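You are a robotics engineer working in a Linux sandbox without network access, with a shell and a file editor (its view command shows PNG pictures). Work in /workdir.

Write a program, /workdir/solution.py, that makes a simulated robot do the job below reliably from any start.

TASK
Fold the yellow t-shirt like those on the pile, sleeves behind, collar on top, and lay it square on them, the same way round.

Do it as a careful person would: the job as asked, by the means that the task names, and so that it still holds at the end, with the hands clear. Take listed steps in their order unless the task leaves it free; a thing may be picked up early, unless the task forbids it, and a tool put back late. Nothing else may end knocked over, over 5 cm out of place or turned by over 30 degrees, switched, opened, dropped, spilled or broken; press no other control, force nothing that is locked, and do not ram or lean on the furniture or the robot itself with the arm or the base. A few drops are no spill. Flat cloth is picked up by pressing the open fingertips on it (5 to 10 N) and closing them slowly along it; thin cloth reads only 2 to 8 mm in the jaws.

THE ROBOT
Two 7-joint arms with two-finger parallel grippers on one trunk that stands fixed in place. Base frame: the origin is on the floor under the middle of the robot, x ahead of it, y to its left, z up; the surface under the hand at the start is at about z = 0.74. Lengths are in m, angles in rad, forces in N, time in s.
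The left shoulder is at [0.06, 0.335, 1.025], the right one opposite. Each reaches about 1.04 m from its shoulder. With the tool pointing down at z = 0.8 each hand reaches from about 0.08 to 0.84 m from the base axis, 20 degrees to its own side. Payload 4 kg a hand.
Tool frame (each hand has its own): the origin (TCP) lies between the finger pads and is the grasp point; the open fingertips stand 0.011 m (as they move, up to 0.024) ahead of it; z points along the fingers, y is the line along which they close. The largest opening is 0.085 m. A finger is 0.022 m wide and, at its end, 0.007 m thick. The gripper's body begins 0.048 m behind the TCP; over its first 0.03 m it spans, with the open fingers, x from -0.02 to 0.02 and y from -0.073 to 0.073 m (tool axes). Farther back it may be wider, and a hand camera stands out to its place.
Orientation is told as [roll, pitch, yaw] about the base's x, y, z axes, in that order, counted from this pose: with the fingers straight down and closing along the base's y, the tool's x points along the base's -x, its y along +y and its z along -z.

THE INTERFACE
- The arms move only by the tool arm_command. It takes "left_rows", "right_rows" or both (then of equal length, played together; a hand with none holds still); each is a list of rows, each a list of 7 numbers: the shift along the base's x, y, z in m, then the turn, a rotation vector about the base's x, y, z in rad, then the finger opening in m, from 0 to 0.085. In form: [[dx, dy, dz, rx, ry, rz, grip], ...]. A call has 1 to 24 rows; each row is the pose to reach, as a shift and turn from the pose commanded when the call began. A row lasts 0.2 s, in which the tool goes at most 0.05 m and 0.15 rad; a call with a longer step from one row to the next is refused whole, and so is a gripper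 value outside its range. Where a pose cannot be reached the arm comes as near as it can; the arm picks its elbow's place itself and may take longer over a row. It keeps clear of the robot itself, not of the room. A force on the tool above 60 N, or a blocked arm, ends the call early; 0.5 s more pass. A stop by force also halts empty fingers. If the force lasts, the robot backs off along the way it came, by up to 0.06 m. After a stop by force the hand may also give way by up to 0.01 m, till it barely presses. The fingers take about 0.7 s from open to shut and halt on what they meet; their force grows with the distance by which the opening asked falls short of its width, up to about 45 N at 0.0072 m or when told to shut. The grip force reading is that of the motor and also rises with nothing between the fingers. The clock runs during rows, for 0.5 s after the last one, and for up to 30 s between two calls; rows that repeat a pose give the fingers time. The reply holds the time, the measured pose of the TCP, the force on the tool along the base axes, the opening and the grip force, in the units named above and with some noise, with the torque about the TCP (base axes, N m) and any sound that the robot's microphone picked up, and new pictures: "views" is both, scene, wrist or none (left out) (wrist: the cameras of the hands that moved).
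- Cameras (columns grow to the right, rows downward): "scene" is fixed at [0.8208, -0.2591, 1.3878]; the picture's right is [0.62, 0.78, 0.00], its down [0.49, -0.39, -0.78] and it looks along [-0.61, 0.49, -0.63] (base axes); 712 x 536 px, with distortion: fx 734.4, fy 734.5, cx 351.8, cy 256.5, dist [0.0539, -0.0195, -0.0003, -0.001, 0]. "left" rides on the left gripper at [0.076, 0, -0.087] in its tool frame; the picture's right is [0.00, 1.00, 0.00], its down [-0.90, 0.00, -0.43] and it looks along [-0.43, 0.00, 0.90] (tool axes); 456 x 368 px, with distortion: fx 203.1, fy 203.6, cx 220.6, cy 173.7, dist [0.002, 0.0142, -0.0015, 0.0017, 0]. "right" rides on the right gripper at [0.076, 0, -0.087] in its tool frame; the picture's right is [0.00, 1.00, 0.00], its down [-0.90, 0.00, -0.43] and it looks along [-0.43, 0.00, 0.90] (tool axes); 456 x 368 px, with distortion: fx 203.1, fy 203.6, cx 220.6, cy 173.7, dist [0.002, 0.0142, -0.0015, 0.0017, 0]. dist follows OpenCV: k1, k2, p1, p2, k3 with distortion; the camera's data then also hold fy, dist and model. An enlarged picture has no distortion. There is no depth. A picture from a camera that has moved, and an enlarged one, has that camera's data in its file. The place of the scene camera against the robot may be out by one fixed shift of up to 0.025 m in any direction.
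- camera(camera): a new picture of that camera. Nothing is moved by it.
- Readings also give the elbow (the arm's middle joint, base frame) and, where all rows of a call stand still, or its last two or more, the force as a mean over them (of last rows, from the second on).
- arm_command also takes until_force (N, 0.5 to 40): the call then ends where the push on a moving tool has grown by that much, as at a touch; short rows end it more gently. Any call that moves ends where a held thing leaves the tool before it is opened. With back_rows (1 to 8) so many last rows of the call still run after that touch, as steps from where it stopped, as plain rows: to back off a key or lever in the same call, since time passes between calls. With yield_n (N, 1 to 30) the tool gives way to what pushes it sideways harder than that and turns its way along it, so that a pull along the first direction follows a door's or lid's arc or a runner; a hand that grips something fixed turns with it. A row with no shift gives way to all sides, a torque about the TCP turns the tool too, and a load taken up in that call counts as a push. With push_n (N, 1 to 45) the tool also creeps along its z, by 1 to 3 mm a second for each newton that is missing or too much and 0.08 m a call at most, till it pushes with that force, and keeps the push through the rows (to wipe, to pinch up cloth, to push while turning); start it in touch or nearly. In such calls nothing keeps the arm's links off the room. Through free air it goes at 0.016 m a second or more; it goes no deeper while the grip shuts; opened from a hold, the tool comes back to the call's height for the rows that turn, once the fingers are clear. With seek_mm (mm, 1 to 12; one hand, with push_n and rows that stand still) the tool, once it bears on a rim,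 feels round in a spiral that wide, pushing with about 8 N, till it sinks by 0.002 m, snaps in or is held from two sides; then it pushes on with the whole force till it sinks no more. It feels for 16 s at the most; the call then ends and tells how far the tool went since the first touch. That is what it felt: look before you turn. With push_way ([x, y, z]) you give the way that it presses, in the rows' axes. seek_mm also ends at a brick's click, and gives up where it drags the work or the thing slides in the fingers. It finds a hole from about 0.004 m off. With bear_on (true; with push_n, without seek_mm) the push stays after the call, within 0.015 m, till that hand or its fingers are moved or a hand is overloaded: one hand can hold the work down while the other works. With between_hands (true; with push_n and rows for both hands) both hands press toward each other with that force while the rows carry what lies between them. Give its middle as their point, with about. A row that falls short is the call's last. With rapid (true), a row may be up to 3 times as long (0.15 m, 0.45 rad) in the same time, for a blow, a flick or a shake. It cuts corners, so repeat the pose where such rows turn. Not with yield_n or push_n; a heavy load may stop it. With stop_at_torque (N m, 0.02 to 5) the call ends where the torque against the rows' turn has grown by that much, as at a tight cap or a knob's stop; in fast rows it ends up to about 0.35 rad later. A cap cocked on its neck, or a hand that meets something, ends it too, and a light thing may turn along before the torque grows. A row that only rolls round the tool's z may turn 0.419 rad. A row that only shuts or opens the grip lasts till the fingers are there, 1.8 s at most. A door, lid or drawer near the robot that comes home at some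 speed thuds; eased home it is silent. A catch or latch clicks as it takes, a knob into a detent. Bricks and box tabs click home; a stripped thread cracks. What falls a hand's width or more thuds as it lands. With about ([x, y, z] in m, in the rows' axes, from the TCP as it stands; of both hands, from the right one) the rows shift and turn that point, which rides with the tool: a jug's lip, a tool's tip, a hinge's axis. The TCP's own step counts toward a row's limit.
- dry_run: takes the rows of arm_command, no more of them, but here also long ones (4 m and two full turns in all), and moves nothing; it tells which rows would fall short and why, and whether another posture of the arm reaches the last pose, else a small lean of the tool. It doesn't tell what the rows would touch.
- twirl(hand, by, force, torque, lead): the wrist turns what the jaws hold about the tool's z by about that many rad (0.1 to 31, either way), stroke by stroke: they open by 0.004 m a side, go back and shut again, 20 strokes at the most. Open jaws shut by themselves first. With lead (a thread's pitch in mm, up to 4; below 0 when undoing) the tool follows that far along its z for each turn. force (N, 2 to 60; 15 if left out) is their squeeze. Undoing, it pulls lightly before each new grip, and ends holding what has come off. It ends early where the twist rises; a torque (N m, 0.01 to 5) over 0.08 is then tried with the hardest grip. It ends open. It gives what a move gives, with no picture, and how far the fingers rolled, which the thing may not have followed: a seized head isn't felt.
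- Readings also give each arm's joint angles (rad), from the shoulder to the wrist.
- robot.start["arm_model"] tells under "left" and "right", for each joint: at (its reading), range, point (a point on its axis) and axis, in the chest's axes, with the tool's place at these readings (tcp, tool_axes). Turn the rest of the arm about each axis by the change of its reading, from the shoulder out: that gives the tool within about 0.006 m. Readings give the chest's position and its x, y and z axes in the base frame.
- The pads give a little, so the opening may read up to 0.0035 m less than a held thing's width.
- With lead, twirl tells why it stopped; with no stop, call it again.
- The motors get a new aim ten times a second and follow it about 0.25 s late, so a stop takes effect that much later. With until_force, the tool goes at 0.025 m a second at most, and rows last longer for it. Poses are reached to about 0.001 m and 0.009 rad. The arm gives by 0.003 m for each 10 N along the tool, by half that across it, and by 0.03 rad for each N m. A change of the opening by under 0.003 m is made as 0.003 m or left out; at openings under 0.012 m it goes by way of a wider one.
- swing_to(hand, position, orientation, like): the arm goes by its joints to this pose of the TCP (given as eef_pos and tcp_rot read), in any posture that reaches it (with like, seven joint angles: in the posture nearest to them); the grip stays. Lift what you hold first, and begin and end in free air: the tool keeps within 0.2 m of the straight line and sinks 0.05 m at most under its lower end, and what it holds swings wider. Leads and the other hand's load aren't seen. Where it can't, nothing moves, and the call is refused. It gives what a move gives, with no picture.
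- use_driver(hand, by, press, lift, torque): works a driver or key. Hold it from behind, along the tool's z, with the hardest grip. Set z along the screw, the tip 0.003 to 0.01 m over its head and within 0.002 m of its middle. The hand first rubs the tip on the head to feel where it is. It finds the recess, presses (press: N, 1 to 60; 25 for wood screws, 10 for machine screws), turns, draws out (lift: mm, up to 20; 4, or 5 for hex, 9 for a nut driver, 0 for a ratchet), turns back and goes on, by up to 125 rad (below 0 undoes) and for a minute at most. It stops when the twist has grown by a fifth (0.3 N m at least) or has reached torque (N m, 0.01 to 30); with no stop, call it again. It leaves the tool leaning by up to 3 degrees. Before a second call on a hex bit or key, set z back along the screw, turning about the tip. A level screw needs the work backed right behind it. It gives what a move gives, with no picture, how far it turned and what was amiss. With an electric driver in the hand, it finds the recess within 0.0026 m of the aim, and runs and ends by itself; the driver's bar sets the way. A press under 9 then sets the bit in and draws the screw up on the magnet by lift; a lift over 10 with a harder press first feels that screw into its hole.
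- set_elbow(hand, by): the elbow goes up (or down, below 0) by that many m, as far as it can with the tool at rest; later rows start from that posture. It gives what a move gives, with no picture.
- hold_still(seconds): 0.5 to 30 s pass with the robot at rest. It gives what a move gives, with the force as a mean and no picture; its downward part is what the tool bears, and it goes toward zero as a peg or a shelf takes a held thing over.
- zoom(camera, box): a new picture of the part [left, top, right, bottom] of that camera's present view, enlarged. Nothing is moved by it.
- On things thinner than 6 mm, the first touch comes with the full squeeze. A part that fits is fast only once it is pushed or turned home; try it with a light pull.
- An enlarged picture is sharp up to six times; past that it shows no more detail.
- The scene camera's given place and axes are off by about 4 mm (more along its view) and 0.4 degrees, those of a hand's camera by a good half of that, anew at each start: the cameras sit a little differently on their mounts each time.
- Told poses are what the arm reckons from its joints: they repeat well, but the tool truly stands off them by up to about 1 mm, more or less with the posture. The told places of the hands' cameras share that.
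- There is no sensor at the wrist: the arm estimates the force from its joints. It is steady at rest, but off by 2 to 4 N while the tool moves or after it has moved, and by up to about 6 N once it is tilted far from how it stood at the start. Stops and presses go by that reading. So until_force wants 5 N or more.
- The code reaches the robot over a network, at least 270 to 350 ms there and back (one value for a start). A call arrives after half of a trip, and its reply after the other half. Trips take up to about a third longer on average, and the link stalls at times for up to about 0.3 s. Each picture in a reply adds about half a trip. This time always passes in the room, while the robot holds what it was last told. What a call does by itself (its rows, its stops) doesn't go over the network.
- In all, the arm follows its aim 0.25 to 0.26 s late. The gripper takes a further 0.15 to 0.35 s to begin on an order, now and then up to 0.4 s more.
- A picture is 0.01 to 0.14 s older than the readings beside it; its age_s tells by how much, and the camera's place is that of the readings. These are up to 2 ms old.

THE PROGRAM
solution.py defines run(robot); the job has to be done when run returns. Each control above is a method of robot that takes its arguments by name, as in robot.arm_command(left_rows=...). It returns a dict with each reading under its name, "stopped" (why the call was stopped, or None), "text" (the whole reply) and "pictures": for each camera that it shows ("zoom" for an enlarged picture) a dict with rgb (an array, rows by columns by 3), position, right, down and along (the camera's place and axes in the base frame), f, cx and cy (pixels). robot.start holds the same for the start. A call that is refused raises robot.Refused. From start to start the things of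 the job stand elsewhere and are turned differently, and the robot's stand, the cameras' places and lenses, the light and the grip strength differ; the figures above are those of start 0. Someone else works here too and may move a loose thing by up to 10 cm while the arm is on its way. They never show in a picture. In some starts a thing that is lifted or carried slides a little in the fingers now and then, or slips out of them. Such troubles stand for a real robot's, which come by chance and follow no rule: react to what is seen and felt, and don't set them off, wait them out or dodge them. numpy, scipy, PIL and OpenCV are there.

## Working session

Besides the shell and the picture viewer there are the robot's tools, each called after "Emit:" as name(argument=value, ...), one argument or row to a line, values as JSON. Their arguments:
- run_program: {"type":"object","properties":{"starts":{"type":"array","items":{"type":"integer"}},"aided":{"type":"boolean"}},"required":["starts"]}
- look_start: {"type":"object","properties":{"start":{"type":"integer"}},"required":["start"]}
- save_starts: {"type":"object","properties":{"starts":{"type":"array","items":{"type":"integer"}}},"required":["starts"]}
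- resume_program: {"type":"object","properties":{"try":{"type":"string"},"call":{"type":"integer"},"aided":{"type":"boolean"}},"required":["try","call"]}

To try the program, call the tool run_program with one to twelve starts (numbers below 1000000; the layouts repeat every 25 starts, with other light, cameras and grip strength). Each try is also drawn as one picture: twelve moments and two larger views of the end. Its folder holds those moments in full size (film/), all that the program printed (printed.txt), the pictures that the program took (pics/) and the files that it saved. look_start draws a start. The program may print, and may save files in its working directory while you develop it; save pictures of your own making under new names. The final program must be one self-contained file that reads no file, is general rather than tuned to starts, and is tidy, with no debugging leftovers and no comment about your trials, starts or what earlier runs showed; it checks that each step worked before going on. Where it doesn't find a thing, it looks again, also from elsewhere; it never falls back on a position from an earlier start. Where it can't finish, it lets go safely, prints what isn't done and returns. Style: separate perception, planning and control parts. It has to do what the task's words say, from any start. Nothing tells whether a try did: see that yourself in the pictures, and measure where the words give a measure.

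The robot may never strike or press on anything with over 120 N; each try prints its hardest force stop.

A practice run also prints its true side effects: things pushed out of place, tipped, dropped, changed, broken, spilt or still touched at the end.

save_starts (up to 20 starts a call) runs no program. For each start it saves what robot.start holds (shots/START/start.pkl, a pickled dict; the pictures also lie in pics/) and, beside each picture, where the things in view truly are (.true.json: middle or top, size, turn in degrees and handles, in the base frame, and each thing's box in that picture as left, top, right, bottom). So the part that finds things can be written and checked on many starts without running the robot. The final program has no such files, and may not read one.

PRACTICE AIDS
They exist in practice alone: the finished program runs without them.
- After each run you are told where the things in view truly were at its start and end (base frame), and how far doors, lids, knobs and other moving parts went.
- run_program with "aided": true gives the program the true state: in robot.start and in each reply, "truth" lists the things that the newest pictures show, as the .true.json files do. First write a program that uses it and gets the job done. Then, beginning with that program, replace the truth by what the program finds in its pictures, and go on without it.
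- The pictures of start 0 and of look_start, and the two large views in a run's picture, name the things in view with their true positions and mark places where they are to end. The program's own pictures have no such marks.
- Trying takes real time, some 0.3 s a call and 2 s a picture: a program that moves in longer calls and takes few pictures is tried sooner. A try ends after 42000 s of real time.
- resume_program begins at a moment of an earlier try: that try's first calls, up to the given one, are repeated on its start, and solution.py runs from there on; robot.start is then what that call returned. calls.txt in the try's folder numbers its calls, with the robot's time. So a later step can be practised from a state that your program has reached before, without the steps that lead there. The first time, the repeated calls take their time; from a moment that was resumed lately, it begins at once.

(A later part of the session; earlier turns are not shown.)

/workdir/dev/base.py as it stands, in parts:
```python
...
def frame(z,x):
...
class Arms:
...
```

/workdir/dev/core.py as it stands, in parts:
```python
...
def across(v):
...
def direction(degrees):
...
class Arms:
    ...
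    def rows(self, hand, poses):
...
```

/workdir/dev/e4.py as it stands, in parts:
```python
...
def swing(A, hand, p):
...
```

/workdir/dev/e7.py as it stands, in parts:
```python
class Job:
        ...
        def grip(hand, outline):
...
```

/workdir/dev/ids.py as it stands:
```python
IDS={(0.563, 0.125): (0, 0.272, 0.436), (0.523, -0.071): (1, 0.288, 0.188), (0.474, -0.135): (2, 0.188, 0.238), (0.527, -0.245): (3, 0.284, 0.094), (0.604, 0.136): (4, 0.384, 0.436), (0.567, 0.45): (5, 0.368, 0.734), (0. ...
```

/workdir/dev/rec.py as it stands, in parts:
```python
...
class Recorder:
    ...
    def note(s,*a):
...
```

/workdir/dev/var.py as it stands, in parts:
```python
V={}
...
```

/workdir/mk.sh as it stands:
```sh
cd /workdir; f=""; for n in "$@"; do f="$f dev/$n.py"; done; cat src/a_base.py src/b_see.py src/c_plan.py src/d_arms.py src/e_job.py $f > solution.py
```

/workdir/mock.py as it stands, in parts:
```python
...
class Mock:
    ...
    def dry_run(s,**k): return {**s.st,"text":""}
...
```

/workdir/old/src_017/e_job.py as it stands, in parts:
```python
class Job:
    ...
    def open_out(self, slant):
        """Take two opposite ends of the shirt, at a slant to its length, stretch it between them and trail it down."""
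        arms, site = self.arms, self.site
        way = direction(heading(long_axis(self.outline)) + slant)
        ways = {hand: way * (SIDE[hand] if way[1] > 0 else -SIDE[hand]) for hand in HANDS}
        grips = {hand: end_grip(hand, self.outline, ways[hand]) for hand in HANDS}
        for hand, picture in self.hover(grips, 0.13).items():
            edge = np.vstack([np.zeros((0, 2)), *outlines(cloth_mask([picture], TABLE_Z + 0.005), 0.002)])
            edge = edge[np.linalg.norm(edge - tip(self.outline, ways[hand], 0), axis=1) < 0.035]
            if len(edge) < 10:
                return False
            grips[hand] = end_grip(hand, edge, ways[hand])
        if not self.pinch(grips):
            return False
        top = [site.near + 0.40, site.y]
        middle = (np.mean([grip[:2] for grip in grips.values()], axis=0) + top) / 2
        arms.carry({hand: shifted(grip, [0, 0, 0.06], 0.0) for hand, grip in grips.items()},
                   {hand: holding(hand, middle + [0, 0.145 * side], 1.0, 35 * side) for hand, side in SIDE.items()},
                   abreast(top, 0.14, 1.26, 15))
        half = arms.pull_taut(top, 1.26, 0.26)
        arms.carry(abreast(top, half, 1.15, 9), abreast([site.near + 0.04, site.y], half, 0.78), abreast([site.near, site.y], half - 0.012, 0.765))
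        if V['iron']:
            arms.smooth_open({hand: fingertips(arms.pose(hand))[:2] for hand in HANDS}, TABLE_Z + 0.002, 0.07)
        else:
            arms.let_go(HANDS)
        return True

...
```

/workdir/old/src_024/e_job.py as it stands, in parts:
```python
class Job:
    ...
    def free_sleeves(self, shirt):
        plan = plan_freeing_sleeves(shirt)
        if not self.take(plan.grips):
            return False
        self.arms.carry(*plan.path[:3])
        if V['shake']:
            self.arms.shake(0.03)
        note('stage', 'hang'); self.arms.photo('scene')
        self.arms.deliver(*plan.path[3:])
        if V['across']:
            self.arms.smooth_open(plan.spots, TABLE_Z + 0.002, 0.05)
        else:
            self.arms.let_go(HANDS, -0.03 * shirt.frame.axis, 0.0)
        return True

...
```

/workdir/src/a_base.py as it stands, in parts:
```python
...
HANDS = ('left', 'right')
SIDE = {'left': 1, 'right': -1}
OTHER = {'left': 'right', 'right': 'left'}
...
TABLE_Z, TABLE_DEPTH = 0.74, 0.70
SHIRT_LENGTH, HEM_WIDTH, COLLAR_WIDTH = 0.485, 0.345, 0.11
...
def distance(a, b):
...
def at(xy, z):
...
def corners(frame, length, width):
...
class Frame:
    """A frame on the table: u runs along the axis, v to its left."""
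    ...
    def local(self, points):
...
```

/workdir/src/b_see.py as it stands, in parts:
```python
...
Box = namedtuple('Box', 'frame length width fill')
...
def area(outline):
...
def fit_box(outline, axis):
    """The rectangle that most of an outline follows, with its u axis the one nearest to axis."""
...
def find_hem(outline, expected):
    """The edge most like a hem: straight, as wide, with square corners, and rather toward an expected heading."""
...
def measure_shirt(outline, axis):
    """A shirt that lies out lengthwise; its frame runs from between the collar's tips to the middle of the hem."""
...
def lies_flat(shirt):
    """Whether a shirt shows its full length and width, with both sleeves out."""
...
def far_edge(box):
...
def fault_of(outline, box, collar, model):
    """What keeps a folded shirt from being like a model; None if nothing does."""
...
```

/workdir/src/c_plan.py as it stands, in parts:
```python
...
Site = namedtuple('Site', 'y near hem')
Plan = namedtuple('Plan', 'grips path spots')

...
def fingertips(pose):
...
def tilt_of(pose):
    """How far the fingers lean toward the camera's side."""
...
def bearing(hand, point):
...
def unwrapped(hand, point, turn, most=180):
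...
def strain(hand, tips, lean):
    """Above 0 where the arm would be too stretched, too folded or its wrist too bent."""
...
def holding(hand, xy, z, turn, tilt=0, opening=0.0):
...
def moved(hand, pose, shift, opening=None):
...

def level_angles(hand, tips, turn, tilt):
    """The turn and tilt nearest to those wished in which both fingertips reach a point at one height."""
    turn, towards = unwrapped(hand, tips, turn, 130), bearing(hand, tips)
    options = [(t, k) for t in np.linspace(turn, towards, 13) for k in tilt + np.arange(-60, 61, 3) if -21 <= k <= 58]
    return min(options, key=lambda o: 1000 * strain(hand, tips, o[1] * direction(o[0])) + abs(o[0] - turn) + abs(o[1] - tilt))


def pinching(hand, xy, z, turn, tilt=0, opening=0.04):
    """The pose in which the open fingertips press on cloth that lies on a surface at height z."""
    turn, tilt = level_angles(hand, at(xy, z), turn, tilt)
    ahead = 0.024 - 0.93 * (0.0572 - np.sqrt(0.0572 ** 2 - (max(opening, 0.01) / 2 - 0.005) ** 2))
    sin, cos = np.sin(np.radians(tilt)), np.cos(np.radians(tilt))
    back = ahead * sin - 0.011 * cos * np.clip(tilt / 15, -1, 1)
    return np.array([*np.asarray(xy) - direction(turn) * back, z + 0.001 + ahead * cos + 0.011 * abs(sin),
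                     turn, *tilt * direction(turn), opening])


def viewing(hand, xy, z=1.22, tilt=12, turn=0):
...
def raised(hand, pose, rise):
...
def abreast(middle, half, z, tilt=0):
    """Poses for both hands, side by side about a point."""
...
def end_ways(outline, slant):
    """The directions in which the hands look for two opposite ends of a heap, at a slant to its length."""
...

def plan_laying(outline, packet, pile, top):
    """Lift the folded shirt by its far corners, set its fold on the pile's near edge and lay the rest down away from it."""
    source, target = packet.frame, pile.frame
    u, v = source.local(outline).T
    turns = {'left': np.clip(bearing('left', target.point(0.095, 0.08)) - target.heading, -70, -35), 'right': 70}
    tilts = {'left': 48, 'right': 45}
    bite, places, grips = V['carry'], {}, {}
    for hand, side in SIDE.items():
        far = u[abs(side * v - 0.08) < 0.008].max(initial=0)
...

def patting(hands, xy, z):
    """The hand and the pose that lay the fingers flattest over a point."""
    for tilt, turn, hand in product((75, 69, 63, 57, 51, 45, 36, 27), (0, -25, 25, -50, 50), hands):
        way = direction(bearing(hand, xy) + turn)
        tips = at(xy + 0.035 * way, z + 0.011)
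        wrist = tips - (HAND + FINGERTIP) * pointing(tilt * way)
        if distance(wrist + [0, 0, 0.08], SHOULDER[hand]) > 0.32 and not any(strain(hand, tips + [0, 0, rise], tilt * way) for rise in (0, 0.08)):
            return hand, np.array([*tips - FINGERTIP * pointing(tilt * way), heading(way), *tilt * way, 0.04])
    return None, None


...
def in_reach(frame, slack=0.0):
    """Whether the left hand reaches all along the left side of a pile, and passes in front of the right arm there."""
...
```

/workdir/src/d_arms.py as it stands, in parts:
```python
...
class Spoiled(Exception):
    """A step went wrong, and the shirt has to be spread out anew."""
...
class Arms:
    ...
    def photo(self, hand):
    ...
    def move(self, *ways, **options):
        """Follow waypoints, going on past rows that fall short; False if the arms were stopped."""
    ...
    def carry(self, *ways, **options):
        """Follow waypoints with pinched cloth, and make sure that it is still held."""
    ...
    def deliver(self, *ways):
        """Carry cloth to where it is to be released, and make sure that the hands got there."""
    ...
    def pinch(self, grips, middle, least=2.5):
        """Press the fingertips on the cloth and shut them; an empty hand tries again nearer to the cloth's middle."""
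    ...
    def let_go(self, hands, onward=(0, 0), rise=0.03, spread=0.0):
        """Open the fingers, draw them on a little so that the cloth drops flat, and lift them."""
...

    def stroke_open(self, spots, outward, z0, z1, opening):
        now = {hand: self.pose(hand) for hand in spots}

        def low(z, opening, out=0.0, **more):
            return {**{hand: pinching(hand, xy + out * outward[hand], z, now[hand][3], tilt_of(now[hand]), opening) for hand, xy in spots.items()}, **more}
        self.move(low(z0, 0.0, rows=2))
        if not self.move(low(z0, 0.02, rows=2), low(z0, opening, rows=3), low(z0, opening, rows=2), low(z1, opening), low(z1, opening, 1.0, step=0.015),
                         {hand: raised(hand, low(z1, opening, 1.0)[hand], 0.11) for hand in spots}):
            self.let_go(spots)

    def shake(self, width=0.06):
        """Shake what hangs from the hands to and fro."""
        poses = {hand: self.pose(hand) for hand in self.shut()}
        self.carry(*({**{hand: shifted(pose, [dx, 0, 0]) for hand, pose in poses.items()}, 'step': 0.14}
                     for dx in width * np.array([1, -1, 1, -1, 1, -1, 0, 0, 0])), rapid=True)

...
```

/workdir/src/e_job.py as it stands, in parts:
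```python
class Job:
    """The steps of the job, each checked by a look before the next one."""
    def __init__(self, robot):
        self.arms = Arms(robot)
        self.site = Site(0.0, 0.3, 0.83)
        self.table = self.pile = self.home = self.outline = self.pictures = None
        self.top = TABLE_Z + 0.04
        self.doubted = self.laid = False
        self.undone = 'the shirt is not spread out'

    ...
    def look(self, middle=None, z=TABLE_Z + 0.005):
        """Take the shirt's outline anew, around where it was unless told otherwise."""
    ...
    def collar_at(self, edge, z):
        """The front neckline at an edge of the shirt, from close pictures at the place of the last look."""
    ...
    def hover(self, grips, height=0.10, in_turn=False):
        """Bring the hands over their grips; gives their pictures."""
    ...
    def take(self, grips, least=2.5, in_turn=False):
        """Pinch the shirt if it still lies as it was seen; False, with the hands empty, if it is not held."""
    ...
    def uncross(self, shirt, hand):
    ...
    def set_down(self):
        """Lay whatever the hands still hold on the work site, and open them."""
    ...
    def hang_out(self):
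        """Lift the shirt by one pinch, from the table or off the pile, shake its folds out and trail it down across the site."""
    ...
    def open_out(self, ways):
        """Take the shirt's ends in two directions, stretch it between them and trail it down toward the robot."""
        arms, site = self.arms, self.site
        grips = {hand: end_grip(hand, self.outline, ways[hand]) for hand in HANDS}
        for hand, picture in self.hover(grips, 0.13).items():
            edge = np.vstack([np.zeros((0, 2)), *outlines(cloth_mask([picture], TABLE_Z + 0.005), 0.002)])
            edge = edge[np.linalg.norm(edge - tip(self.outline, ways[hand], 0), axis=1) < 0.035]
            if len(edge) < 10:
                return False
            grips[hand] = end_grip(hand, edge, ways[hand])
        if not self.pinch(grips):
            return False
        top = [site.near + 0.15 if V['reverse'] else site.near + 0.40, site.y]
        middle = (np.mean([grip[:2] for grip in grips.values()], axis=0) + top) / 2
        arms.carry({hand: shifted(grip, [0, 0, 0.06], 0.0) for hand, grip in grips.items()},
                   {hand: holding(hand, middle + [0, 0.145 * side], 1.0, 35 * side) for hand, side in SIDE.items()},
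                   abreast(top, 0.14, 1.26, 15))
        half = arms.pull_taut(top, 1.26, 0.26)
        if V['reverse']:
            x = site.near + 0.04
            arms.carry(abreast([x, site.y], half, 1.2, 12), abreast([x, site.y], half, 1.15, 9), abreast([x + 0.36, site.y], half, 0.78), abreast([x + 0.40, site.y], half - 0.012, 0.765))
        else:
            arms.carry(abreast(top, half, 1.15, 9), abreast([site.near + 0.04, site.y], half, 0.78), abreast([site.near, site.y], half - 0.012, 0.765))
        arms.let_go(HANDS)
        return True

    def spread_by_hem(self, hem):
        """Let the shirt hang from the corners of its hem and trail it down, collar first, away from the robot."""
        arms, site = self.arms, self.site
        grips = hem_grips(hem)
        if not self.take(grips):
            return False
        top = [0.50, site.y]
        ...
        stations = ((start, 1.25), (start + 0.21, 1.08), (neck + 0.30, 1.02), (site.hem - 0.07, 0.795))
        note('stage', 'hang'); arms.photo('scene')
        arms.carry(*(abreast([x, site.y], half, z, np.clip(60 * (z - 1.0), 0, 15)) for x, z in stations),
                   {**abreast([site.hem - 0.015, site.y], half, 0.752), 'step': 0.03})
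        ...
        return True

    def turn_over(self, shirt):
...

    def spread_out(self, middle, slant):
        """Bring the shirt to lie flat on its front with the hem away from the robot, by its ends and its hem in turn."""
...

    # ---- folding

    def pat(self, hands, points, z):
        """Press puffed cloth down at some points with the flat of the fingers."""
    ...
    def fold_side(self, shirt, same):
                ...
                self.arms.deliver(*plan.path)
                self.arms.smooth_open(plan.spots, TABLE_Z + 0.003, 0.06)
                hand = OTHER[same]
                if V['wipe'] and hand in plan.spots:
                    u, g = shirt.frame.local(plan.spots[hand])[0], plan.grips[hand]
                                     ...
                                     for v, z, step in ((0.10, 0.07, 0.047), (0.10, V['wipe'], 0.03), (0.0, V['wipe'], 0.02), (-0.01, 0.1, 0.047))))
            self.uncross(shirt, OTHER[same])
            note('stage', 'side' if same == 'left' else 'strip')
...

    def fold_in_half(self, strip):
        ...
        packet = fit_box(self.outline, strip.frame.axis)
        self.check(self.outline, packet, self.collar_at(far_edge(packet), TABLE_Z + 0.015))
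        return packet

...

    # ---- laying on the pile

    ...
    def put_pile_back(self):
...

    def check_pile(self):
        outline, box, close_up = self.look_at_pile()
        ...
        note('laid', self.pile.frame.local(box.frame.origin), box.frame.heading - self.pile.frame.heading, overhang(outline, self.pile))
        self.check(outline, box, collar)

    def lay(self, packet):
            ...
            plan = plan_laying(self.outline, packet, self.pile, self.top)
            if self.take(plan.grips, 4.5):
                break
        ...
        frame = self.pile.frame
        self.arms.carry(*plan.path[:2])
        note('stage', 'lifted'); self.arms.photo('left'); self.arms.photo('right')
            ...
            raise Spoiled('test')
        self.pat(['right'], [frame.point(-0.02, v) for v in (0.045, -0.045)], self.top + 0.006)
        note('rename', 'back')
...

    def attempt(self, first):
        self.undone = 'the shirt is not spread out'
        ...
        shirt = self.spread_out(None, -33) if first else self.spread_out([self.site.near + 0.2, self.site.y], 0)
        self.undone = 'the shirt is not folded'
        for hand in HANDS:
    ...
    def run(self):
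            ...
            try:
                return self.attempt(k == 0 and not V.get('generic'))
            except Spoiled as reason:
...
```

```bash
cd /workdir; cp -r src old/src_025; python - <<'E'
import re
p='src/c_plan.py'; t=open(p).read()
a=t.index('def level_angles'); b=t.index('def pinching')
t=t[:a]+'''def level_angles(hand, points, turn, tilt, stiffness=1):
    """The turn and tilt nearest to those wished in which both fingertips reach some points at one height."""
    turn, towards = unwrapped(hand, points[0], turn, 130), bearing(hand, points[0])

    def cost(angles):
        lean = angles[1] * direction(angles[0])
        return 1000 * sum(strain(hand, tips, lean) for tips in points) + stiffness * abs(angles[0] - turn) + abs(angles[1] - tilt)
    return min(((t, k) for t in np.linspace(turn, towards, 13) for k in tilt + np.arange(-60, 61, 3) if -21 <= k <= 58), key=cost)


'''+t[b:]
t=t.replace("turn, tilt = level_angles(hand, at(xy, z), turn, tilt)","turn, tilt = level_angles(hand, [at(xy, z)], turn, tilt)")
a=t.index('def plan_laying'); b=t.index('def patting')
t=t[:a]+'''def corner_grip(hand, outline, frame, turn, tilt):
    """The pinch that gathers all layers at a far corner of the folded shirt, with one finger on the very edge; gives point and pinch."""
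    side, bite = SIDE[hand], V['carry']
    u, v = frame.local(outline).T
    far = u[abs(side * v - 0.08) < 0.008].max(initial=0)
    flank = (side * v)[abs(u - far + 0.035) < 0.012].max(initial=0)
    spot = frame.point(far - bite / 2, side * (min(flank, 0.11) - 0.026))
    turn, tilt = level_angles(hand, [at(spot, TABLE_Z)], frame.heading + turn, tilt)
    closing = Frame(spot, side * across(direction(turn)))
    ahead, aside = closing.local(outline).T
    spot = closing.point(ahead[abs(aside) < 0.008].max(initial=0) - 0.003 - bite / 2, 0)
    return spot, pinching(hand, spot, TABLE_Z, turn, tilt, bite)


def plan_laying(outline, packet, pile, top):
    """Lift the folded shirt by its far corners, set its fold on the pile's near edge, lay the rest down and stroke the corners out."""
    source, target = packet.frame, pile.frame
    wishes = {'left': (np.clip(bearing('left', target.point(0.095, 0.08)) - target.heading, -70, -35), 48), 'right': (70, 45)}
    places, grips = {}, {}
    for hand in HANDS:
        spot, grips[hand] = corner_grip(hand, outline, source, *wishes[hand])
        places[hand] = source.local(spot)
    start = np.mean([place[0] for place in places.values()])
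    hang = start + packet.length / 2
    near = -pile.length / 2 - 0.008 - (V['carry'] - 0.05) / 2
    end = near + hang

    def point(frame, hand, along):
        return frame.point(along + places[hand][0] - start, places[hand][1] - SIDE[hand] * 0.006 - 0.004)
    z0, z1, opening, length, angle = V['release']
    strokes = {hand: [point(target, hand, end) + k * length * direction(target.heading + angle * SIDE[hand]) for k in (0, 1)] for hand in HANDS}
    before = {hand: (grip[3], tilt_of(grip)) for hand, grip in grips.items()}
    after = {hand: level_angles(hand, [at(xy, top + 0.01) for xy in strokes[hand]], turn - source.heading + target.heading, tilt, 3)
             for hand, (turn, tilt) in before.items()}

    def lifting(along, z):
        return {hand: holding(hand, point(source, hand, along), z, *before[hand]) for hand in HANDS}

    def landing(along, z):
        return {'step': 0.035, **{hand: holding(hand, point(target, hand, along), top + z, *after[hand]) for hand in HANDS}}

    def stroking(k, z, opening, **more):
        return {**more, **{hand: pinching(hand, strokes[hand][k], top + z, *after[hand], opening) for hand in HANDS}}
    path = [lifting(start - 0.015, TABLE_Z + 0.05), lifting(start - 0.08, TABLE_Z + 0.15), lifting(start - 0.17, top + hang + 0.05),
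            landing(near + 0.003, hang + 0.04), landing(near, hang + 0.005), landing(end - hang / 2, hang * 0.58), landing(end - 0.02, 0.045),
            stroking(0, z0, 0.0, rows=3)]
    release = [stroking(0, z0, 0.02, rows=2), stroking(0, z0, opening, rows=3), stroking(0, z1, opening, rows=2), stroking(1, z1, opening, step=0.015)]
    return Plan(grips, path, release + [{hand: raised(hand, release[-1][hand], 0.11) for hand in HANDS}])


def collar_grips(outline, frame, z):
    """Shallow pinches that take only the top layer of a folded shirt, beside its collar."""
    u, v = frame.local(outline).T
    angles = {'left': (-60, 45), 'right': (frame.heading - 80, -12)}
    return {hand: pinching(hand, frame.point(u[abs(side * v - 0.062) < 0.008].max(initial=0) - 0.032, side * 0.062), z, *angles[hand], 0.032)
            for hand, side in SIDE.items()}


def plan_unfolding(outline, frame, z, site):
    """Lift a folded shirt by its collar until it hangs over the site, and trail it down on its front toward the robot."""
    grips = collar_grips(outline, frame, z)
    half = distance(*(fingertips(grip) for grip in grips.values())) / 2

    def both(middle, z):
        return {hand: holding(hand, np.add(middle, [0, SIDE[hand] * half]), z, *angles) for hand, angles in (('left', (-60, 45)), ('right', (-80, -12)))}
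    far = np.array([site.near + 0.40, site.y])
    peel = [{hand: moved(hand, grip, at(-back * frame.axis, rise), 0.0) for hand, grip in grips.items()} for back, rise in ((0.015, 0.05), (0.12, 0.2))]
    lift = peel + [both((frame.point(-0.08, 0) + far) / 2, 1.16), both(far, 1.29)]
    return Plan(grips, lift, [both(far, 1.2), both([site.near + 0.02, site.y], 0.78), both([site.near - 0.02, site.y], 0.765)])


'''+t[b:]
t=t.replace("Plan = namedtuple('Plan', 'grips path spots')","Plan = namedtuple('Plan', 'grips path release')")
open(p,'w').write(t)

p='src/d_arms.py'; t=open(p).read()
a=t.index('    def stroke_open'); b=t.index('    def shake')
t=t[:a]+t[b:]
open(p,'w').write(t)

p='src/e_job.py'; t=open(p).read()
a=t.index("        top = [site.near + 0.15 if V['reverse']"); b=t.index("        middle = (np.mean([grip[:2]")
t=t[:a]+"        top = [site.near + 0.40, site.y]\n"+t[b:]
a=t.index("        if V['reverse']:"); b=t.index("        arms.let_go(HANDS)\n        return True")
t=t[:a]+"        arms.carry(abreast(top, half, 1.15, 9), abreast([site.near + 0.04, site.y], half, 0.78), abreast([site.near, site.y], half - 0.012, 0.765))\n"+t[b:]
t=t.replace("        note('stage', 'hang'); arms.photo('scene')\n","")
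a=t.index("                hand = OTHER[same]\n                if V['wipe']"); b=t.index("            self.uncross(shirt, OTHER[same])")
t=t[:a]+t[b:]
t=t.replace("plan.spots, TABLE_Z + 0.003, 0.06","plan.release, TABLE_Z + 0.003, 0.06")
a=t.index("    def spread_out"); b=t.index("    # ---- folding")
t=t[:a]+'''    def open_heap(self, middle, slant):
        for _ in range(3):
            note('stage', 'heap')
            self.look(middle)
            if self.open_out(end_ways(self.outline, slant)):
                return

    def unfold(self, outline, frame, z):
        """Shake a badly folded shirt out by its collar; False if it could not be taken."""
        plan = plan_unfolding(outline, frame, z, self.site)
        self.outline = outline
        self.hover(plan.grips)
        if not self.pinch(plan.grips):
            return False
        self.laid = False
        self.arms.carry(*plan.path)
        note('stage', 'hang'); self.arms.photo('scene')
        self.arms.shake()
        self.arms.photo('scene')
        self.arms.carry(*plan.release)
        self.arms.let_go(HANDS)
        return True

    def spread_out(self):
        """Bring the opened shirt to lie flat on its front with the hem away from the robot, by its hem and its sleeves in turn."""
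        site = self.site
        by_hem = 0
        for _ in range(8):
            note('stage', 'spread' if by_hem else 'opened')
            self.look([site.hem - 0.25 if by_hem else site.near + 0.2, site.y])
            hem = find_hem(self.outline, 0)
            shirt = hem and measure_shirt(self.outline, -hem.inward)
            note('shirt', *((hem.flaw, shirt.frame.heading, shirt.length, shirt.width, area(self.outline), lies_flat(shirt)) if hem else ()))
            if hem and lies_flat(shirt) and abs(shirt.frame.heading) < 12 and abs(shirt.frame.origin[1] - site.y) < 0.06:
                if self.collar_at(Frame(shirt.frame.origin, -shirt.frame.axis), TABLE_Z + 0.005).clarity < 1.0:
                    return shirt
                self.turn_over(shirt)
                by_hem = 0
            elif hem and by_hem < (2 if hem.flaw < 0.022 and shirt.length > SHIRT_LENGTH - 0.03 else 1):
                by_hem += self.spread_by_hem(hem)
            elif area(self.outline) < 0.55 * SHIRT_LENGTH * HEM_WIDTH:
                break
            elif self.open_out({hand: direction(115 * SIDE[hand]) for hand in HANDS}):
                by_hem = 0
        raise Spoiled('the shirt does not lie flat')

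'''+t[b:]
a=t.index("        self.check(self.outline, packet, self.collar_at"); b=t.index("    # ---- laying on the pile")
t=t[:a]+'''        self.check(self.outline, packet, self.collar_at(far_edge(packet), TABLE_Z + 0.015), TABLE_Z + 0.003)
        return packet

    def check(self, outline, box, collar, z):
        """Make sure that the folded shirt, lying on a surface at height z, is neat."""
        fault = fault_of(outline, box, collar, self.pile)
        if fault or self.laid and V.pop('redo', 0):
            self.misfolded = (outline, box.frame, z) if collar.clarity > 0.9 else None
            raise Spoiled(fault)

'''+t[b:]
t=t.replace("        self.check(outline, box, collar)\n","        self.check(outline, box, collar, self.top + 0.003)\n")
t=t.replace("if self.take(plan.grips, 4.5):","if self.take(plan.grips, V['least']):")
a=t.index("        self.arms.carry(*plan.path[:2])"); b=t.index("        self.pat(['right']")
t=t[:a]+'''        self.arms.carry(*plan.path[:3])
        note('stage', 'lifted'); self.arms.photo('left'); self.arms.photo('right'); self.arms.photo('scene')
        self.arms.deliver(*plan.path[3:])
        self.laid = True
        if not self.arms.move(*plan.release):
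            self.arms.let_go(HANDS)
        note('rename', 'laid')
        self.check_pile()
'''+t[b:]
a=t.index("    def attempt"); b=t.index("        self.undone = 'the shirt is not folded'")
t=t[:a]+'''    def start_over(self):
        self.set_down()
        misfolded, self.misfolded = self.misfolded, None
        if misfolded and self.unfold(*misfolded):
            self.clear_site()
        else:
            self.hang_out()
            self.clear_site()
            self.open_heap([self.site.near + 0.2, self.site.y], 0)

    def attempt(self, first):
        self.undone = 'the shirt is not spread out'
        if first:
            self.open_heap(None, -33)
        else:
            self.start_over()
        shirt = self.spread_out()
'''+t[b:]
t=t.replace("self.attempt(k == 0 and not V.get('generic'))","self.attempt(k == 0)")
t=t.replace('''    def check_pile(self):''','''    def clear_site(self):
        if self.pile.frame.origin[1] > self.site.y - 0.39:
            self.put_pile_back()

    def check_pile(self):''')
t=t.replace("self.table = self.pile = self.home = self.outline = self.pictures = None","self.table = self.pile = self.home = self.outline = self.pictures = self.misfolded = None")
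open(p,'w').write(t)
E
cat mock.py | head -120
```

```text
"""Kinematics-free stand-in for the robot: checks row limits; cameras draw ideal stage outlines."""
import pickle,json,sys,numpy as np,copy,cv2,os
from scipy.spatial.transform import Rotation as Rot
import solution as S
D=np.diag([-1.,1,-1])
BODY=[(.02,.02),(0,.055),(.04,.155),(.10,.243),(.2,.2),(.19,.172),(.48,.175)]
def sym(h): return np.array(h+[(u,-v) for u,v in h[::-1]])
class Mock:
    class Refused(Exception): pass
    def __init__(s,i):
        st=pickle.load(open(f'/workdir/shots/{i}/start.pkl','rb'))
        if 'pictures' not in st: st['pictures']={c:st.pop(c) for c in ('scene','left','right')}
        st['truth']=json.load(open(f'/workdir/shots/{i}/pics/000_left.true.json'))['things']
        s.start=st; s.st=copy.copy(st); s.i=i; s.shuts=0
        (s.heap,(_,s.front,s.left)),=[(k,v) for k,v in S.IDS.items() if v[0]==i]
        s.pile=PILES.get(i,(0.55,s.left-0.85,10)); s.last=None; s.pile0=s.pile
    def arm_command(s,left_rows=None,right_rows=None,views='none',rapid=False,until_force=None,**o):
        st=copy.copy(s.st); n=0
        if S.LAST.get('push') is not None: s.pile=(*(np.array(s.pile[:2])+S.LAST.pop('push')[1]),s.pile[2])
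        for h,rows in (('left',left_rows),('right',right_rows)):
            if not rows: continue
            r=np.array([[0]*7]+rows); n=len(rows); assert n<=24
            k=3 if rapid else 1
            assert np.linalg.norm(np.diff(r[:,:3],axis=0),axis=1).max()<=0.05*k+1e-9,'step'
            Q=Rot.from_rotvec(r[:,3:6]); assert (Q[1:]*Q[:-1].inv()).magnitude().max()<=(0.15*k if r[:,:5].any() else 0.419)+1e-9,'turn'
            assert r[:,6].min()>=0 and r[:,6].max()<=0.085
            if until_force: r=r*(0.3 if left_rows and right_rows else 0.545)
            st[h+'_eef_pos']=np.round(np.array(st[h+'_eef_pos'])+r[-1,:3],4).tolist()
            st[h+'_tcp_rot']=(Q[-1]*Rot.from_euler('xyz',st[h+'_tcp_rot'])).as_euler('xyz').tolist()
            st[h+'_opening']=max(r[-1,6],0.004); st[h+'_wrist_force']=[0,0,8.0*(st[h+'_eef_pos'][2]<0.82)]
        st['clock']=round(st['clock']+0.2*n+0.9,1); st['text']=''; st['stopped']=None; s.st=st; return st
    def swing_to(s,hand,position,orientation,like=None):
        st=copy.copy(s.st); st[hand+'_eef_pos']=np.round(position,3).tolist(); st[hand+'_tcp_rot']=orientation; st['text']=''; s.st=st; return st
    def hold_still(s,seconds): return s.st
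    def dry_run(s,**k): return {**s.st,"text":""}
    def shape(s):
        stage=S.note.__self__.stage
        y=float(np.clip(0,max(s.pile0[1]+0.42,s.left-0.5),s.left-0.28)); xh=np.clip(0.83,s.front+0.52,s.front+0.64)
        if stage=='opened' and s.st['clock']>150: stage='spread'
        if stage in('survey','heap'): return np.array([[.11*np.cos(a)+.03*np.sin(a),.12*np.sin(a)] for a in np.arange(0,6.28,.3)])+s.heap
        if stage=='hover': return s.prev
        if stage=='opened' and S.V.get('reverse'): return (sym([(0,.2),(.12,.175),(.33,.175)])*-1)+[max(s.front,.235)+.5,y]
        if stage=='lifted': return s.prev
        if stage=='opened': return sym([(0,.2),(.12,.175),(.33,.175)])+[max(s.front,.235)+.05,y]
        if stage in('spread','freed'): return sym(BODY)+[xh-.48,y]
        if stage=='side': return np.vstack([[(.02,.02),(0,.055),(.025,.105),(.48,.105)],sym(BODY)[len(BODY):]])+[xh-.48,y]
        if stage.startswith('strip'): return sym([(.02,.02),(0,.055),(.025,.105),(.48,.105)])+[xh-.48,y]
        if stage=='pile' and s.st['clock']<60: return s.prev
        if stage in('folded','swept','pile','pushed'): return sym([(0,.105),(.23,.105)])+[xh-.23,y]
        return np.zeros((3,2))
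    def camera(s,camera):
        if camera=='scene': return s.st
        p=dict(s.start['pictures'][camera]); R=Rot.from_euler('xyz',s.st[camera+'_tcp_rot']).as_matrix()@D
        p.update(position=np.array(s.st[camera+'_eef_pos'])+R@[.076,0,-.087],right=R@[0,1,0],down=R@[-.902,0,-.431],along=R@[-.431,0,.902]); p.pop('dist',0)
        im=np.full((368,456,3),140,'u1'); F=S.Frame(s.pile[:2],S.direction(s.pile[2]))
        s.prev=s.shape()
        for poly,z,c in ((np.array([[s.front,s.left],[s.front+.7,s.left],[s.front+.7,s.left-1.2],[s.front,s.left-1.2]]),.74,(90,120,170)),(s.shape(),.745,(220,190,40)),(np.array([F.point(a*.115,b*.105) for a,b in((1,1),(1,-1),(-1,-1),(-1,1))]),.777,(220,190,40))):
            u,v,_=S.project(p,np.c_[poly,np.full(len(poly),z)]); cv2.fillPoly(im,[np.clip(np.c_[u,v],-9e3,9e3).astype('i4')],c)
        def U(F,z):
            t=np.linspace(-1,1,30); P=np.array([[*F.point(-0.07+0.06*abs(a)**2.2,0.058*a),z] for a in t]); u,v,_=S.project(p,P)
            cv2.polylines(im,[np.clip(np.c_[u,v]*16,-9e4,9e4).astype('i4')],False,(150,130,20),1,cv2.LINE_AA,4)
        U(S.Frame(F.point(.115,0),F.axis),.777)
        if len(s.prev)==4 and abs(np.ptp(s.prev[:,0])-.23)<.01: U(S.Frame([s.prev[:,0].max(),s.prev[:,1].mean()],[1,0]),.755)
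        im=np.clip(im+np.random.normal(0,3,im.shape[:2])[...,None],0,255).astype('u1')
        p['rgb']=im; s.last=p; return {**s.st,'pictures':{camera:p}}
    def zoom(s,camera,box): return {**s.st,'pictures':{'zoom':s.camera(camera)['pictures'][camera]}}
PILES={8:(.39,-.535,5),21:(.39,-.58,-3),0:(.51,-.395,21),1:(.52,-.7,2),2:(.43,-.615,-15),3:(.497,-.83,-10),5:(.68,-.14,-7),6:(.64,-.655,2),7:(.54,-.655,13),9:(.49,-.725,-2),10:(.417,-.588,30),11:(.46,-.655,10),12:(.68,-.57,-4),13:(.52,-.745,29),15:(.527,-.616,15),16:(.66,-.67,-30),18:(.625,-.685,26),19:(.555,-.69,28),20:(.565,-.583,-10),22:(.656,-.55,3),23:(.592,-.526,26),24:(.57,-.505,0)}
if __name__=='__main__':
    os.chdir('/workdir/tmp')
    for i in sys.argv[1:]:
        m=Mock(int(i)); S.run(m); print(' clock',m.st['clock']); os.system(f'cp log.txt mock{i}.txt')
```

```bash
cd /workdir; cat > dev/var.py <<'E'
V={}
BASE=dict(carry=0.058,least=4.5,release=(0.010,0.010,0.038,0.048,45),bite=0.04,short=0.010,line=0.012,sweep=(0.023,0.045,0),off=0.088,redo=0)
B=dict(carry=0.068,release=(0.010,0.010,0.042,0.055,45)); H=dict(least=8); R=dict(redo=1)
PLAN={1:{**R}, 2:{**B,**R}, 7:{**H,**R}, 12:{**B,**H,**R}, 13:{}, 16:{**B}, 18:{**H}, 19:{**B,**H}, 4:{**B,**R}, 17:{**R}, 5:{**H,**R}, 22:{**B,**H,**R}, 0:{}}
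TIME_LIMIT=450
def choose(rec):
    sid=IDS[min(IDS,key=lambda k:distance(k,rec.shirt()['centre'][:2]))][0]
    V.clear(); V.update(BASE,**PLAN.get(sid,PLAN[0]))
class End(BaseException): pass
def _end(self,*a): raise End()
Job.hang_out=_end
_spread=Job.spread_out
def spread(self):
    shirt=_spread(self)
    if getattr(self,'once',0): print('flat again',self.arms.state['clock']); raise End()
    self.once=1
    return shirt
Job.spread_out=spread
_check=Job.check
def check(self,outline,box,collar,z):
    if self.laid and (V['redo'] or not getattr(self,'patted',0) and 0): return _check(self,outline,box,collar,z)
    f=fault_of(outline,box,collar,self.pile)
    if f: note('fault',f)
    if f and not self.laid: return _check(self,outline,box,collar,z)
Job.check=check
E
sh mk.sh ids var rec; python mock.py 1 2 7 12 13 16 18 19 4 17 5 22 2>&1 | cut -c1-400
```

```text
fl -0.002 0.003; fl -0.000 0.002; packet 0.228 0.206 0.984 0.002 3.0 [0.042, -0.001]; laid [-0.002, 0.001] 0.0 0.004; packet 0.232 0.212 0.976 0.001 3.0 [0.043, -0.001]; Attempt 1 failed: None.
flat again 215.3
 clock 215.3
fl -0.002 0.003; fl -0.001 0.002; packet 0.228 0.206 0.971 0.002 3.0 [0.042, -0.001]; laid [-0.002, 0.0] 0.0 0.004; packet 0.232 0.212 0.968 0.002 3.0 [0.044, -0.001]; Attempt 1 failed: None.
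flat again 217.0
 clock 217.0
fl -0.002 0.003; fl -0.000 0.002; packet 0.23 0.206 0.989 0.0 3.0 [0.042, 0.003]; laid [-0.001, 0.001] 0.0 0.003; packet 0.231 0.211 0.971 0.002 3.0 [0.043, -0.001]; Attempt 1 failed: None.
flat again 217.4
 clock 217.4
fl -0.001 0.002; fl -0.002 0.002; packet 0.228 0.205 0.973 0.002 3.0 [0.043, -0.001]; laid [-0.002, 0.0] -0.0 0.003; packet 0.231 0.213 0.969 0.002 3.0 [0.043, -0.001]; Attempt 1 failed: None.
flat again 216.1
 clock 216.1
fl -0.002 0.003; fl -0.000 0.002; packet 0.228 0.208 0.979 0.002 3.0 [0.042, -0.002]; laid [-0.001, 0.001] 0.0 0.004; packet 0.232 0.213 0.968 0.002 3.0 [0.042, 0.0]; laid [0.0, -0.0] 0.0 0.002; packet 0.231 0.213 0.972 0.002 3.0 [0.042, -0.0];  clock 219.2
fl -0.001 0.001; fl 0.000 0.003; packet 0.229 0.208 0.977 0.002 3.0 [0.042, -0.002]; laid [-0.001, -0.001] 0.0 0.004; packet 0.231 0.212 0.966 0.002 3.0 [0.043, -0.001]; laid [-0.0, -0.0] 0.0 0.003; packet 0.232 0.212 0.966 0.002 3.0 [0.044, -0.001];  clock 213.1
fl -0.001 0.003; fl 0.001 0.005; packet 0.23 0.207 0.968 0.002 3.0 [0.043, -0.001]; laid [-0.0, 0.0] 0.0 0.002; packet 0.232 0.211 0.971 0.002 3.0 [0.042, 0.0]; laid [-0.001, -0.0] 0.0 0.002; packet 0.232 0.211 0.97 0.002 3.0 [0.043, -0.0];  clock 213.3
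fl -0.002 0.003; fl -0.001 0.002; packet 0.228 0.208 0.979 0.002 3.0 [0.042, -0.001]; laid [-0.002, 0.0] 0.0 0.004; packet 0.232 0.211 0.97 0.002 3.0 [0.043, 0.0]; laid [0.0, 0.001] 0.0 0.002; packet 0.231 0.212 0.969 0.002 3.0 [0.043, -0.001];  clock 219.8
fl -0.001 0.002; fl -0.000 0.003; packet 0.23 0.209 0.978 0.001 3.0 [0.043, -0.001]; laid [-0.001, 0.0] 0.0 0.003; packet 0.232 0.212 0.968 0.002 3.0 [0.043, -0.001]; Attempt 1 failed: None.
flat again 202.7
 clock 202.7
fl -0.003 0.002; fl -0.001 0.002; packet 0.228 0.208 0.979 0.002 3.0 [0.042, -0.001]; laid [-0.002, 0.0] 0.0 0.003; packet 0.231 0.211 0.97 0.001 3.0 [0.044, 0.002]; Attempt 1 failed: None.
flat again 205.0
 clock 205.0
fl -0.002 0.003; fl -0.001 0.004; packet 0.228 0.208 0.976 0.002 3.0 [0.043, -0.002]; laid [-0.002, -0.001] 0.0 0.003; packet 0.231 0.212 0.974 0.001 3.0 [0.044, -0.001]; Attempt 1 failed: None.
flat again 200.9
 clock 200.9
fl -0.001 0.002; fl 0.000 0.002; packet 0.228 0.206 0.976 0.002 3.0 [0.042, -0.001]; laid [-0.002, -0.0] 0.0 0.004; packet 0.232 0.211 0.97 0.001 3.0 [0.044, -0.001]; Attempt 1 failed: None.
flat again 215.5
 clock 215.5
```

```bash
cd /workdir; cat dev/dry3.py dev/dry4.py dev/dry5.py
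```

```text
V=dict(carry=0.05,deep=0,slack=0.006)
def choose(rec): pass
def dense(P): return np.vstack([np.linspace(a,b,60) for a,b in zip(P,np.roll(P,-1,0))])
def run(robot):
    sid=IDS[min(IDS,key=lambda k:distance(k,robot.shirt()['centre'][:2]))][0]
    H={0:-30,1:-20,2:-10,3:0,4:10,5:20,6:29,7:40}[sid]
    A=Arms(robot)
    o=dense(np.array([(.6,.105),(.83,.105),(.83,-.105),(.6,-.105)])[::-1])+[0,-.1]; pk=fit_box(o,(1,0))
    mk=lambda x,y:Box(Frame((x,y),direction(H)),.224,.202,1)
    p=plan_laying(o,pk,mk(.5,-.5),.781)
    for h in HANDS: A.swing(h,viewing(h,[.5,-.1+SIDE[h]*.3]))
    A.move(p.path[2])
    print('H',H)
    for y in np.arange(-.48,-.67,-.03):
        line='%.2f '%y
        for x in np.arange(.36,.6,.025):
            b=mk(x,y)
            if not in_reach(b.frame,.03): line+=' '; continue
            p=plan_laying(o,pk,b,.781)
            W=[{h:(p.path[2][h]+p.path[3][h])/2 for h in HANDS}]+p.path[3:]
            t=robot.dry_run(**{h+'_rows':A.rows(h,[w[h] for w in W]) for h in HANDS})['text']
            line+=('.' if in_reach(b.frame) else ',') if 'every row is in reach' in t else 'M' if 'meet' in t else 'S' if 'stretched' in t else '?'
        print(line)
V={}
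def choose(rec): pass
def run(robot):
    sid=IDS[min(IDS,key=lambda k:distance(k,robot.shirt()['centre'][:2]))][0]
    y,start={0:(0,.22),1:(-.09,.22),2:(-.19,.22),3:(.25,.245),4:(0,.19),5:(-.19,.19),6:(-.14,.25),7:(.15,.22)}[sid]
    A=Arms(robot)
    for h in HANDS[::-1]: A.swing(h,viewing(h,[.5,y+SIDE[h]*.25]))
    A.move(abreast([.5,y],.16,1.27,15))
    print(y,start)
    for x,z in ((start,1.25),(start+.21,1.08),(.625,1.02)):
        w=abreast([x,y],.16,z,np.clip(60*(z-1),0,15)); t=A.state['clock']; A.move(w)
        print(round(A.state['clock']-t,1),*[(round(distance(A.pose(h)[:3],w[h][:3]),3),np.round(w[h][4:6]).tolist(),np.round(A.state[h+'_joint angles'],1).tolist()) for h in HANDS])

V=dict(tilt=30,hem=0.125,short=0.0,sweep=(0.025,0.05,0))
def choose(rec): pass
def dense(P): return np.vstack([np.linspace(a,b,60) for a,b in zip(P,np.roll(P,-1,0))])
def run(robot):
    sid=IDS[min(IDS,key=lambda k:distance(k,robot.shirt()['centre'][:2]))][0]
    H={0:-30,1:-20,2:-10,3:0,4:10,5:20,6:29,7:40}[sid]
    Y={0:-.1,1:0,2:-.19,3:.1,4:.25,5:0,6:-.14,7:-.05}[sid]
    A=Arms(robot)
    o=dense(np.array([(.355,.105),(.83,.105),(.83,-.105),(.355,-.105)])[::-1])+[0,Y]
    st=Shirt(Frame((.345,Y),(1,0)),.485,.21,o)
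    mk=lambda x,y:Box(Frame((x,y),direction(H)),.224,.202,1)
    p=plan_hung_fold(st,mk(.5,-.5),.781)
    for h in HANDS[::-1]: A.swing(h,viewing(h,[.5,Y+SIDE[h]*.17]))
    def rep(w): print(*[(round(distance(A.pose(h)[:3],w[h][:3]),3),np.round(w[h][3:6]).tolist(),np.round(A.state[h+'_joint angles'],1).tolist()) for h in HANDS])
    w={h:raised(h,p.grips[h],.1) for h in HANDS}; A.move(w); rep(w)
    t=robot.dry_run(**{h+'_rows':A.rows(h,[p.grips[h]]) for h in HANDS})['text']; print('grip', 'every row is in reach' in t or t[-300:])
    A.move(*p.path[0][1:]); rep(p.path[0][-1])
    print('H',H,'Y',Y)
    for y in np.arange(-.42,-.62,-.03):
        line='%.2f '%y
        for x in np.arange(.36,.62,.025):
            b=mk(x,y)
            if not in_reach(b.frame,.03): line+=' '; continue
            q=plan_hung_fold(st,b,.781)
            W=[{h:(p.path[0][-1][h]+q.path[1][0][h])/2 for h in HANDS}]+sum(q.path[1:],[])
            t=robot.dry_run(**{h+'_rows':A.rows(h,[w[h] for w in W]) for h in HANDS})['text']
            c=('.' if in_reach(b.frame) else ',') if 'every row is in reach' in t else 'M' if 'meet' in t else 'S' if 'stretched' in t else '?'
            line+=c
            if c not in '.,': robot.note('bad',x,y,c)
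        print(line)
```

```bash
cd /workdir; cat > dev/dry6.py <<'E'

V=dict(carry=0.068,release=(0.010,0.010,0.042,0.055,45))
def choose(rec): pass
def dense(P): return np.vstack([np.linspace(a,b,60) for a,b in zip(P,np.roll(P,-1,0))])
def run(robot):
    sid=IDS[min(IDS,key=lambda k:distance(k,robot.shirt()['centre'][:2]))][0]
    H={0:-30,1:-20,2:-10,3:0,4:10,5:20,6:29,7:40}[sid]
    Y={0:-.1,1:0,2:-.19,3:.1,4:.25,5:0,6:-.14,7:-.05}[sid]
    site=Site(Y,.305+.1*(sid%2),.83)
    A=Arms(robot)
    o=dense(np.array([(.6,.105),(.83,.105),(.83,-.105),(.6,-.105)])[::-1])+[0,Y]; pk=fit_box(o,(1,0))
    mk=lambda x,y:Box(Frame((x,y),direction(H)),.224,.202,1)
    p=plan_laying(o,pk,mk(.5,-.5),.781)
    for h in HANDS[::-1]: A.swing(h,viewing(h,[.5,Y+SIDE[h]*.25]))
    def dry(W):
        t=robot.dry_run(**{h+'_rows':A.rows(h,[w[h] for w in W]) for h in HANDS})['text']
        c='.' if 'every row is in reach' in t else 'M' if 'meet' in t else 'S' if 'stretched' in t else '?'
        return c,t[:330]
    u=plan_unfolding(o,pk.frame,.743,site)
    print('H',H,'Y',Y,'table unfold',dry([{h:raised(h,u.grips[h],.1) for h in HANDS},u.grips]+u.path+u.release))
    A.move(p.path[2])
    shown=0
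    for y in np.arange(-.42,-.63,-.04):
        line='%.2f '%y
        for x in np.arange(.36,.62,.04):
            b=mk(x,y)
            if not in_reach(b.frame,.015): line+='   '; continue
            q=plan_laying(o,pk,b,.781)
            c,t=dry([{h:(q.path[2][h]+q.path[3][h])/2 for h in HANDS}]+q.path[3:]+q.release)
            oo=dense(corners(b.frame,.23,.21)); u=plan_unfolding(oo,b.frame,.784,site)
            d,t2=dry([{h:(q.path[2][h]+q.path[3][h])/2 for h in HANDS},{h:raised(h,u.grips[h],.1) for h in HANDS},u.grips]+u.path)
            line+=c+d+' '
            for cc,tt in((c,t),(d,t2)):
                if cc!='.': robot.note('bad',x,y,tt.replace('\n',' '))
        print(line)
E
sh mk.sh ids dry6 rec
```

```text
(no output)
```

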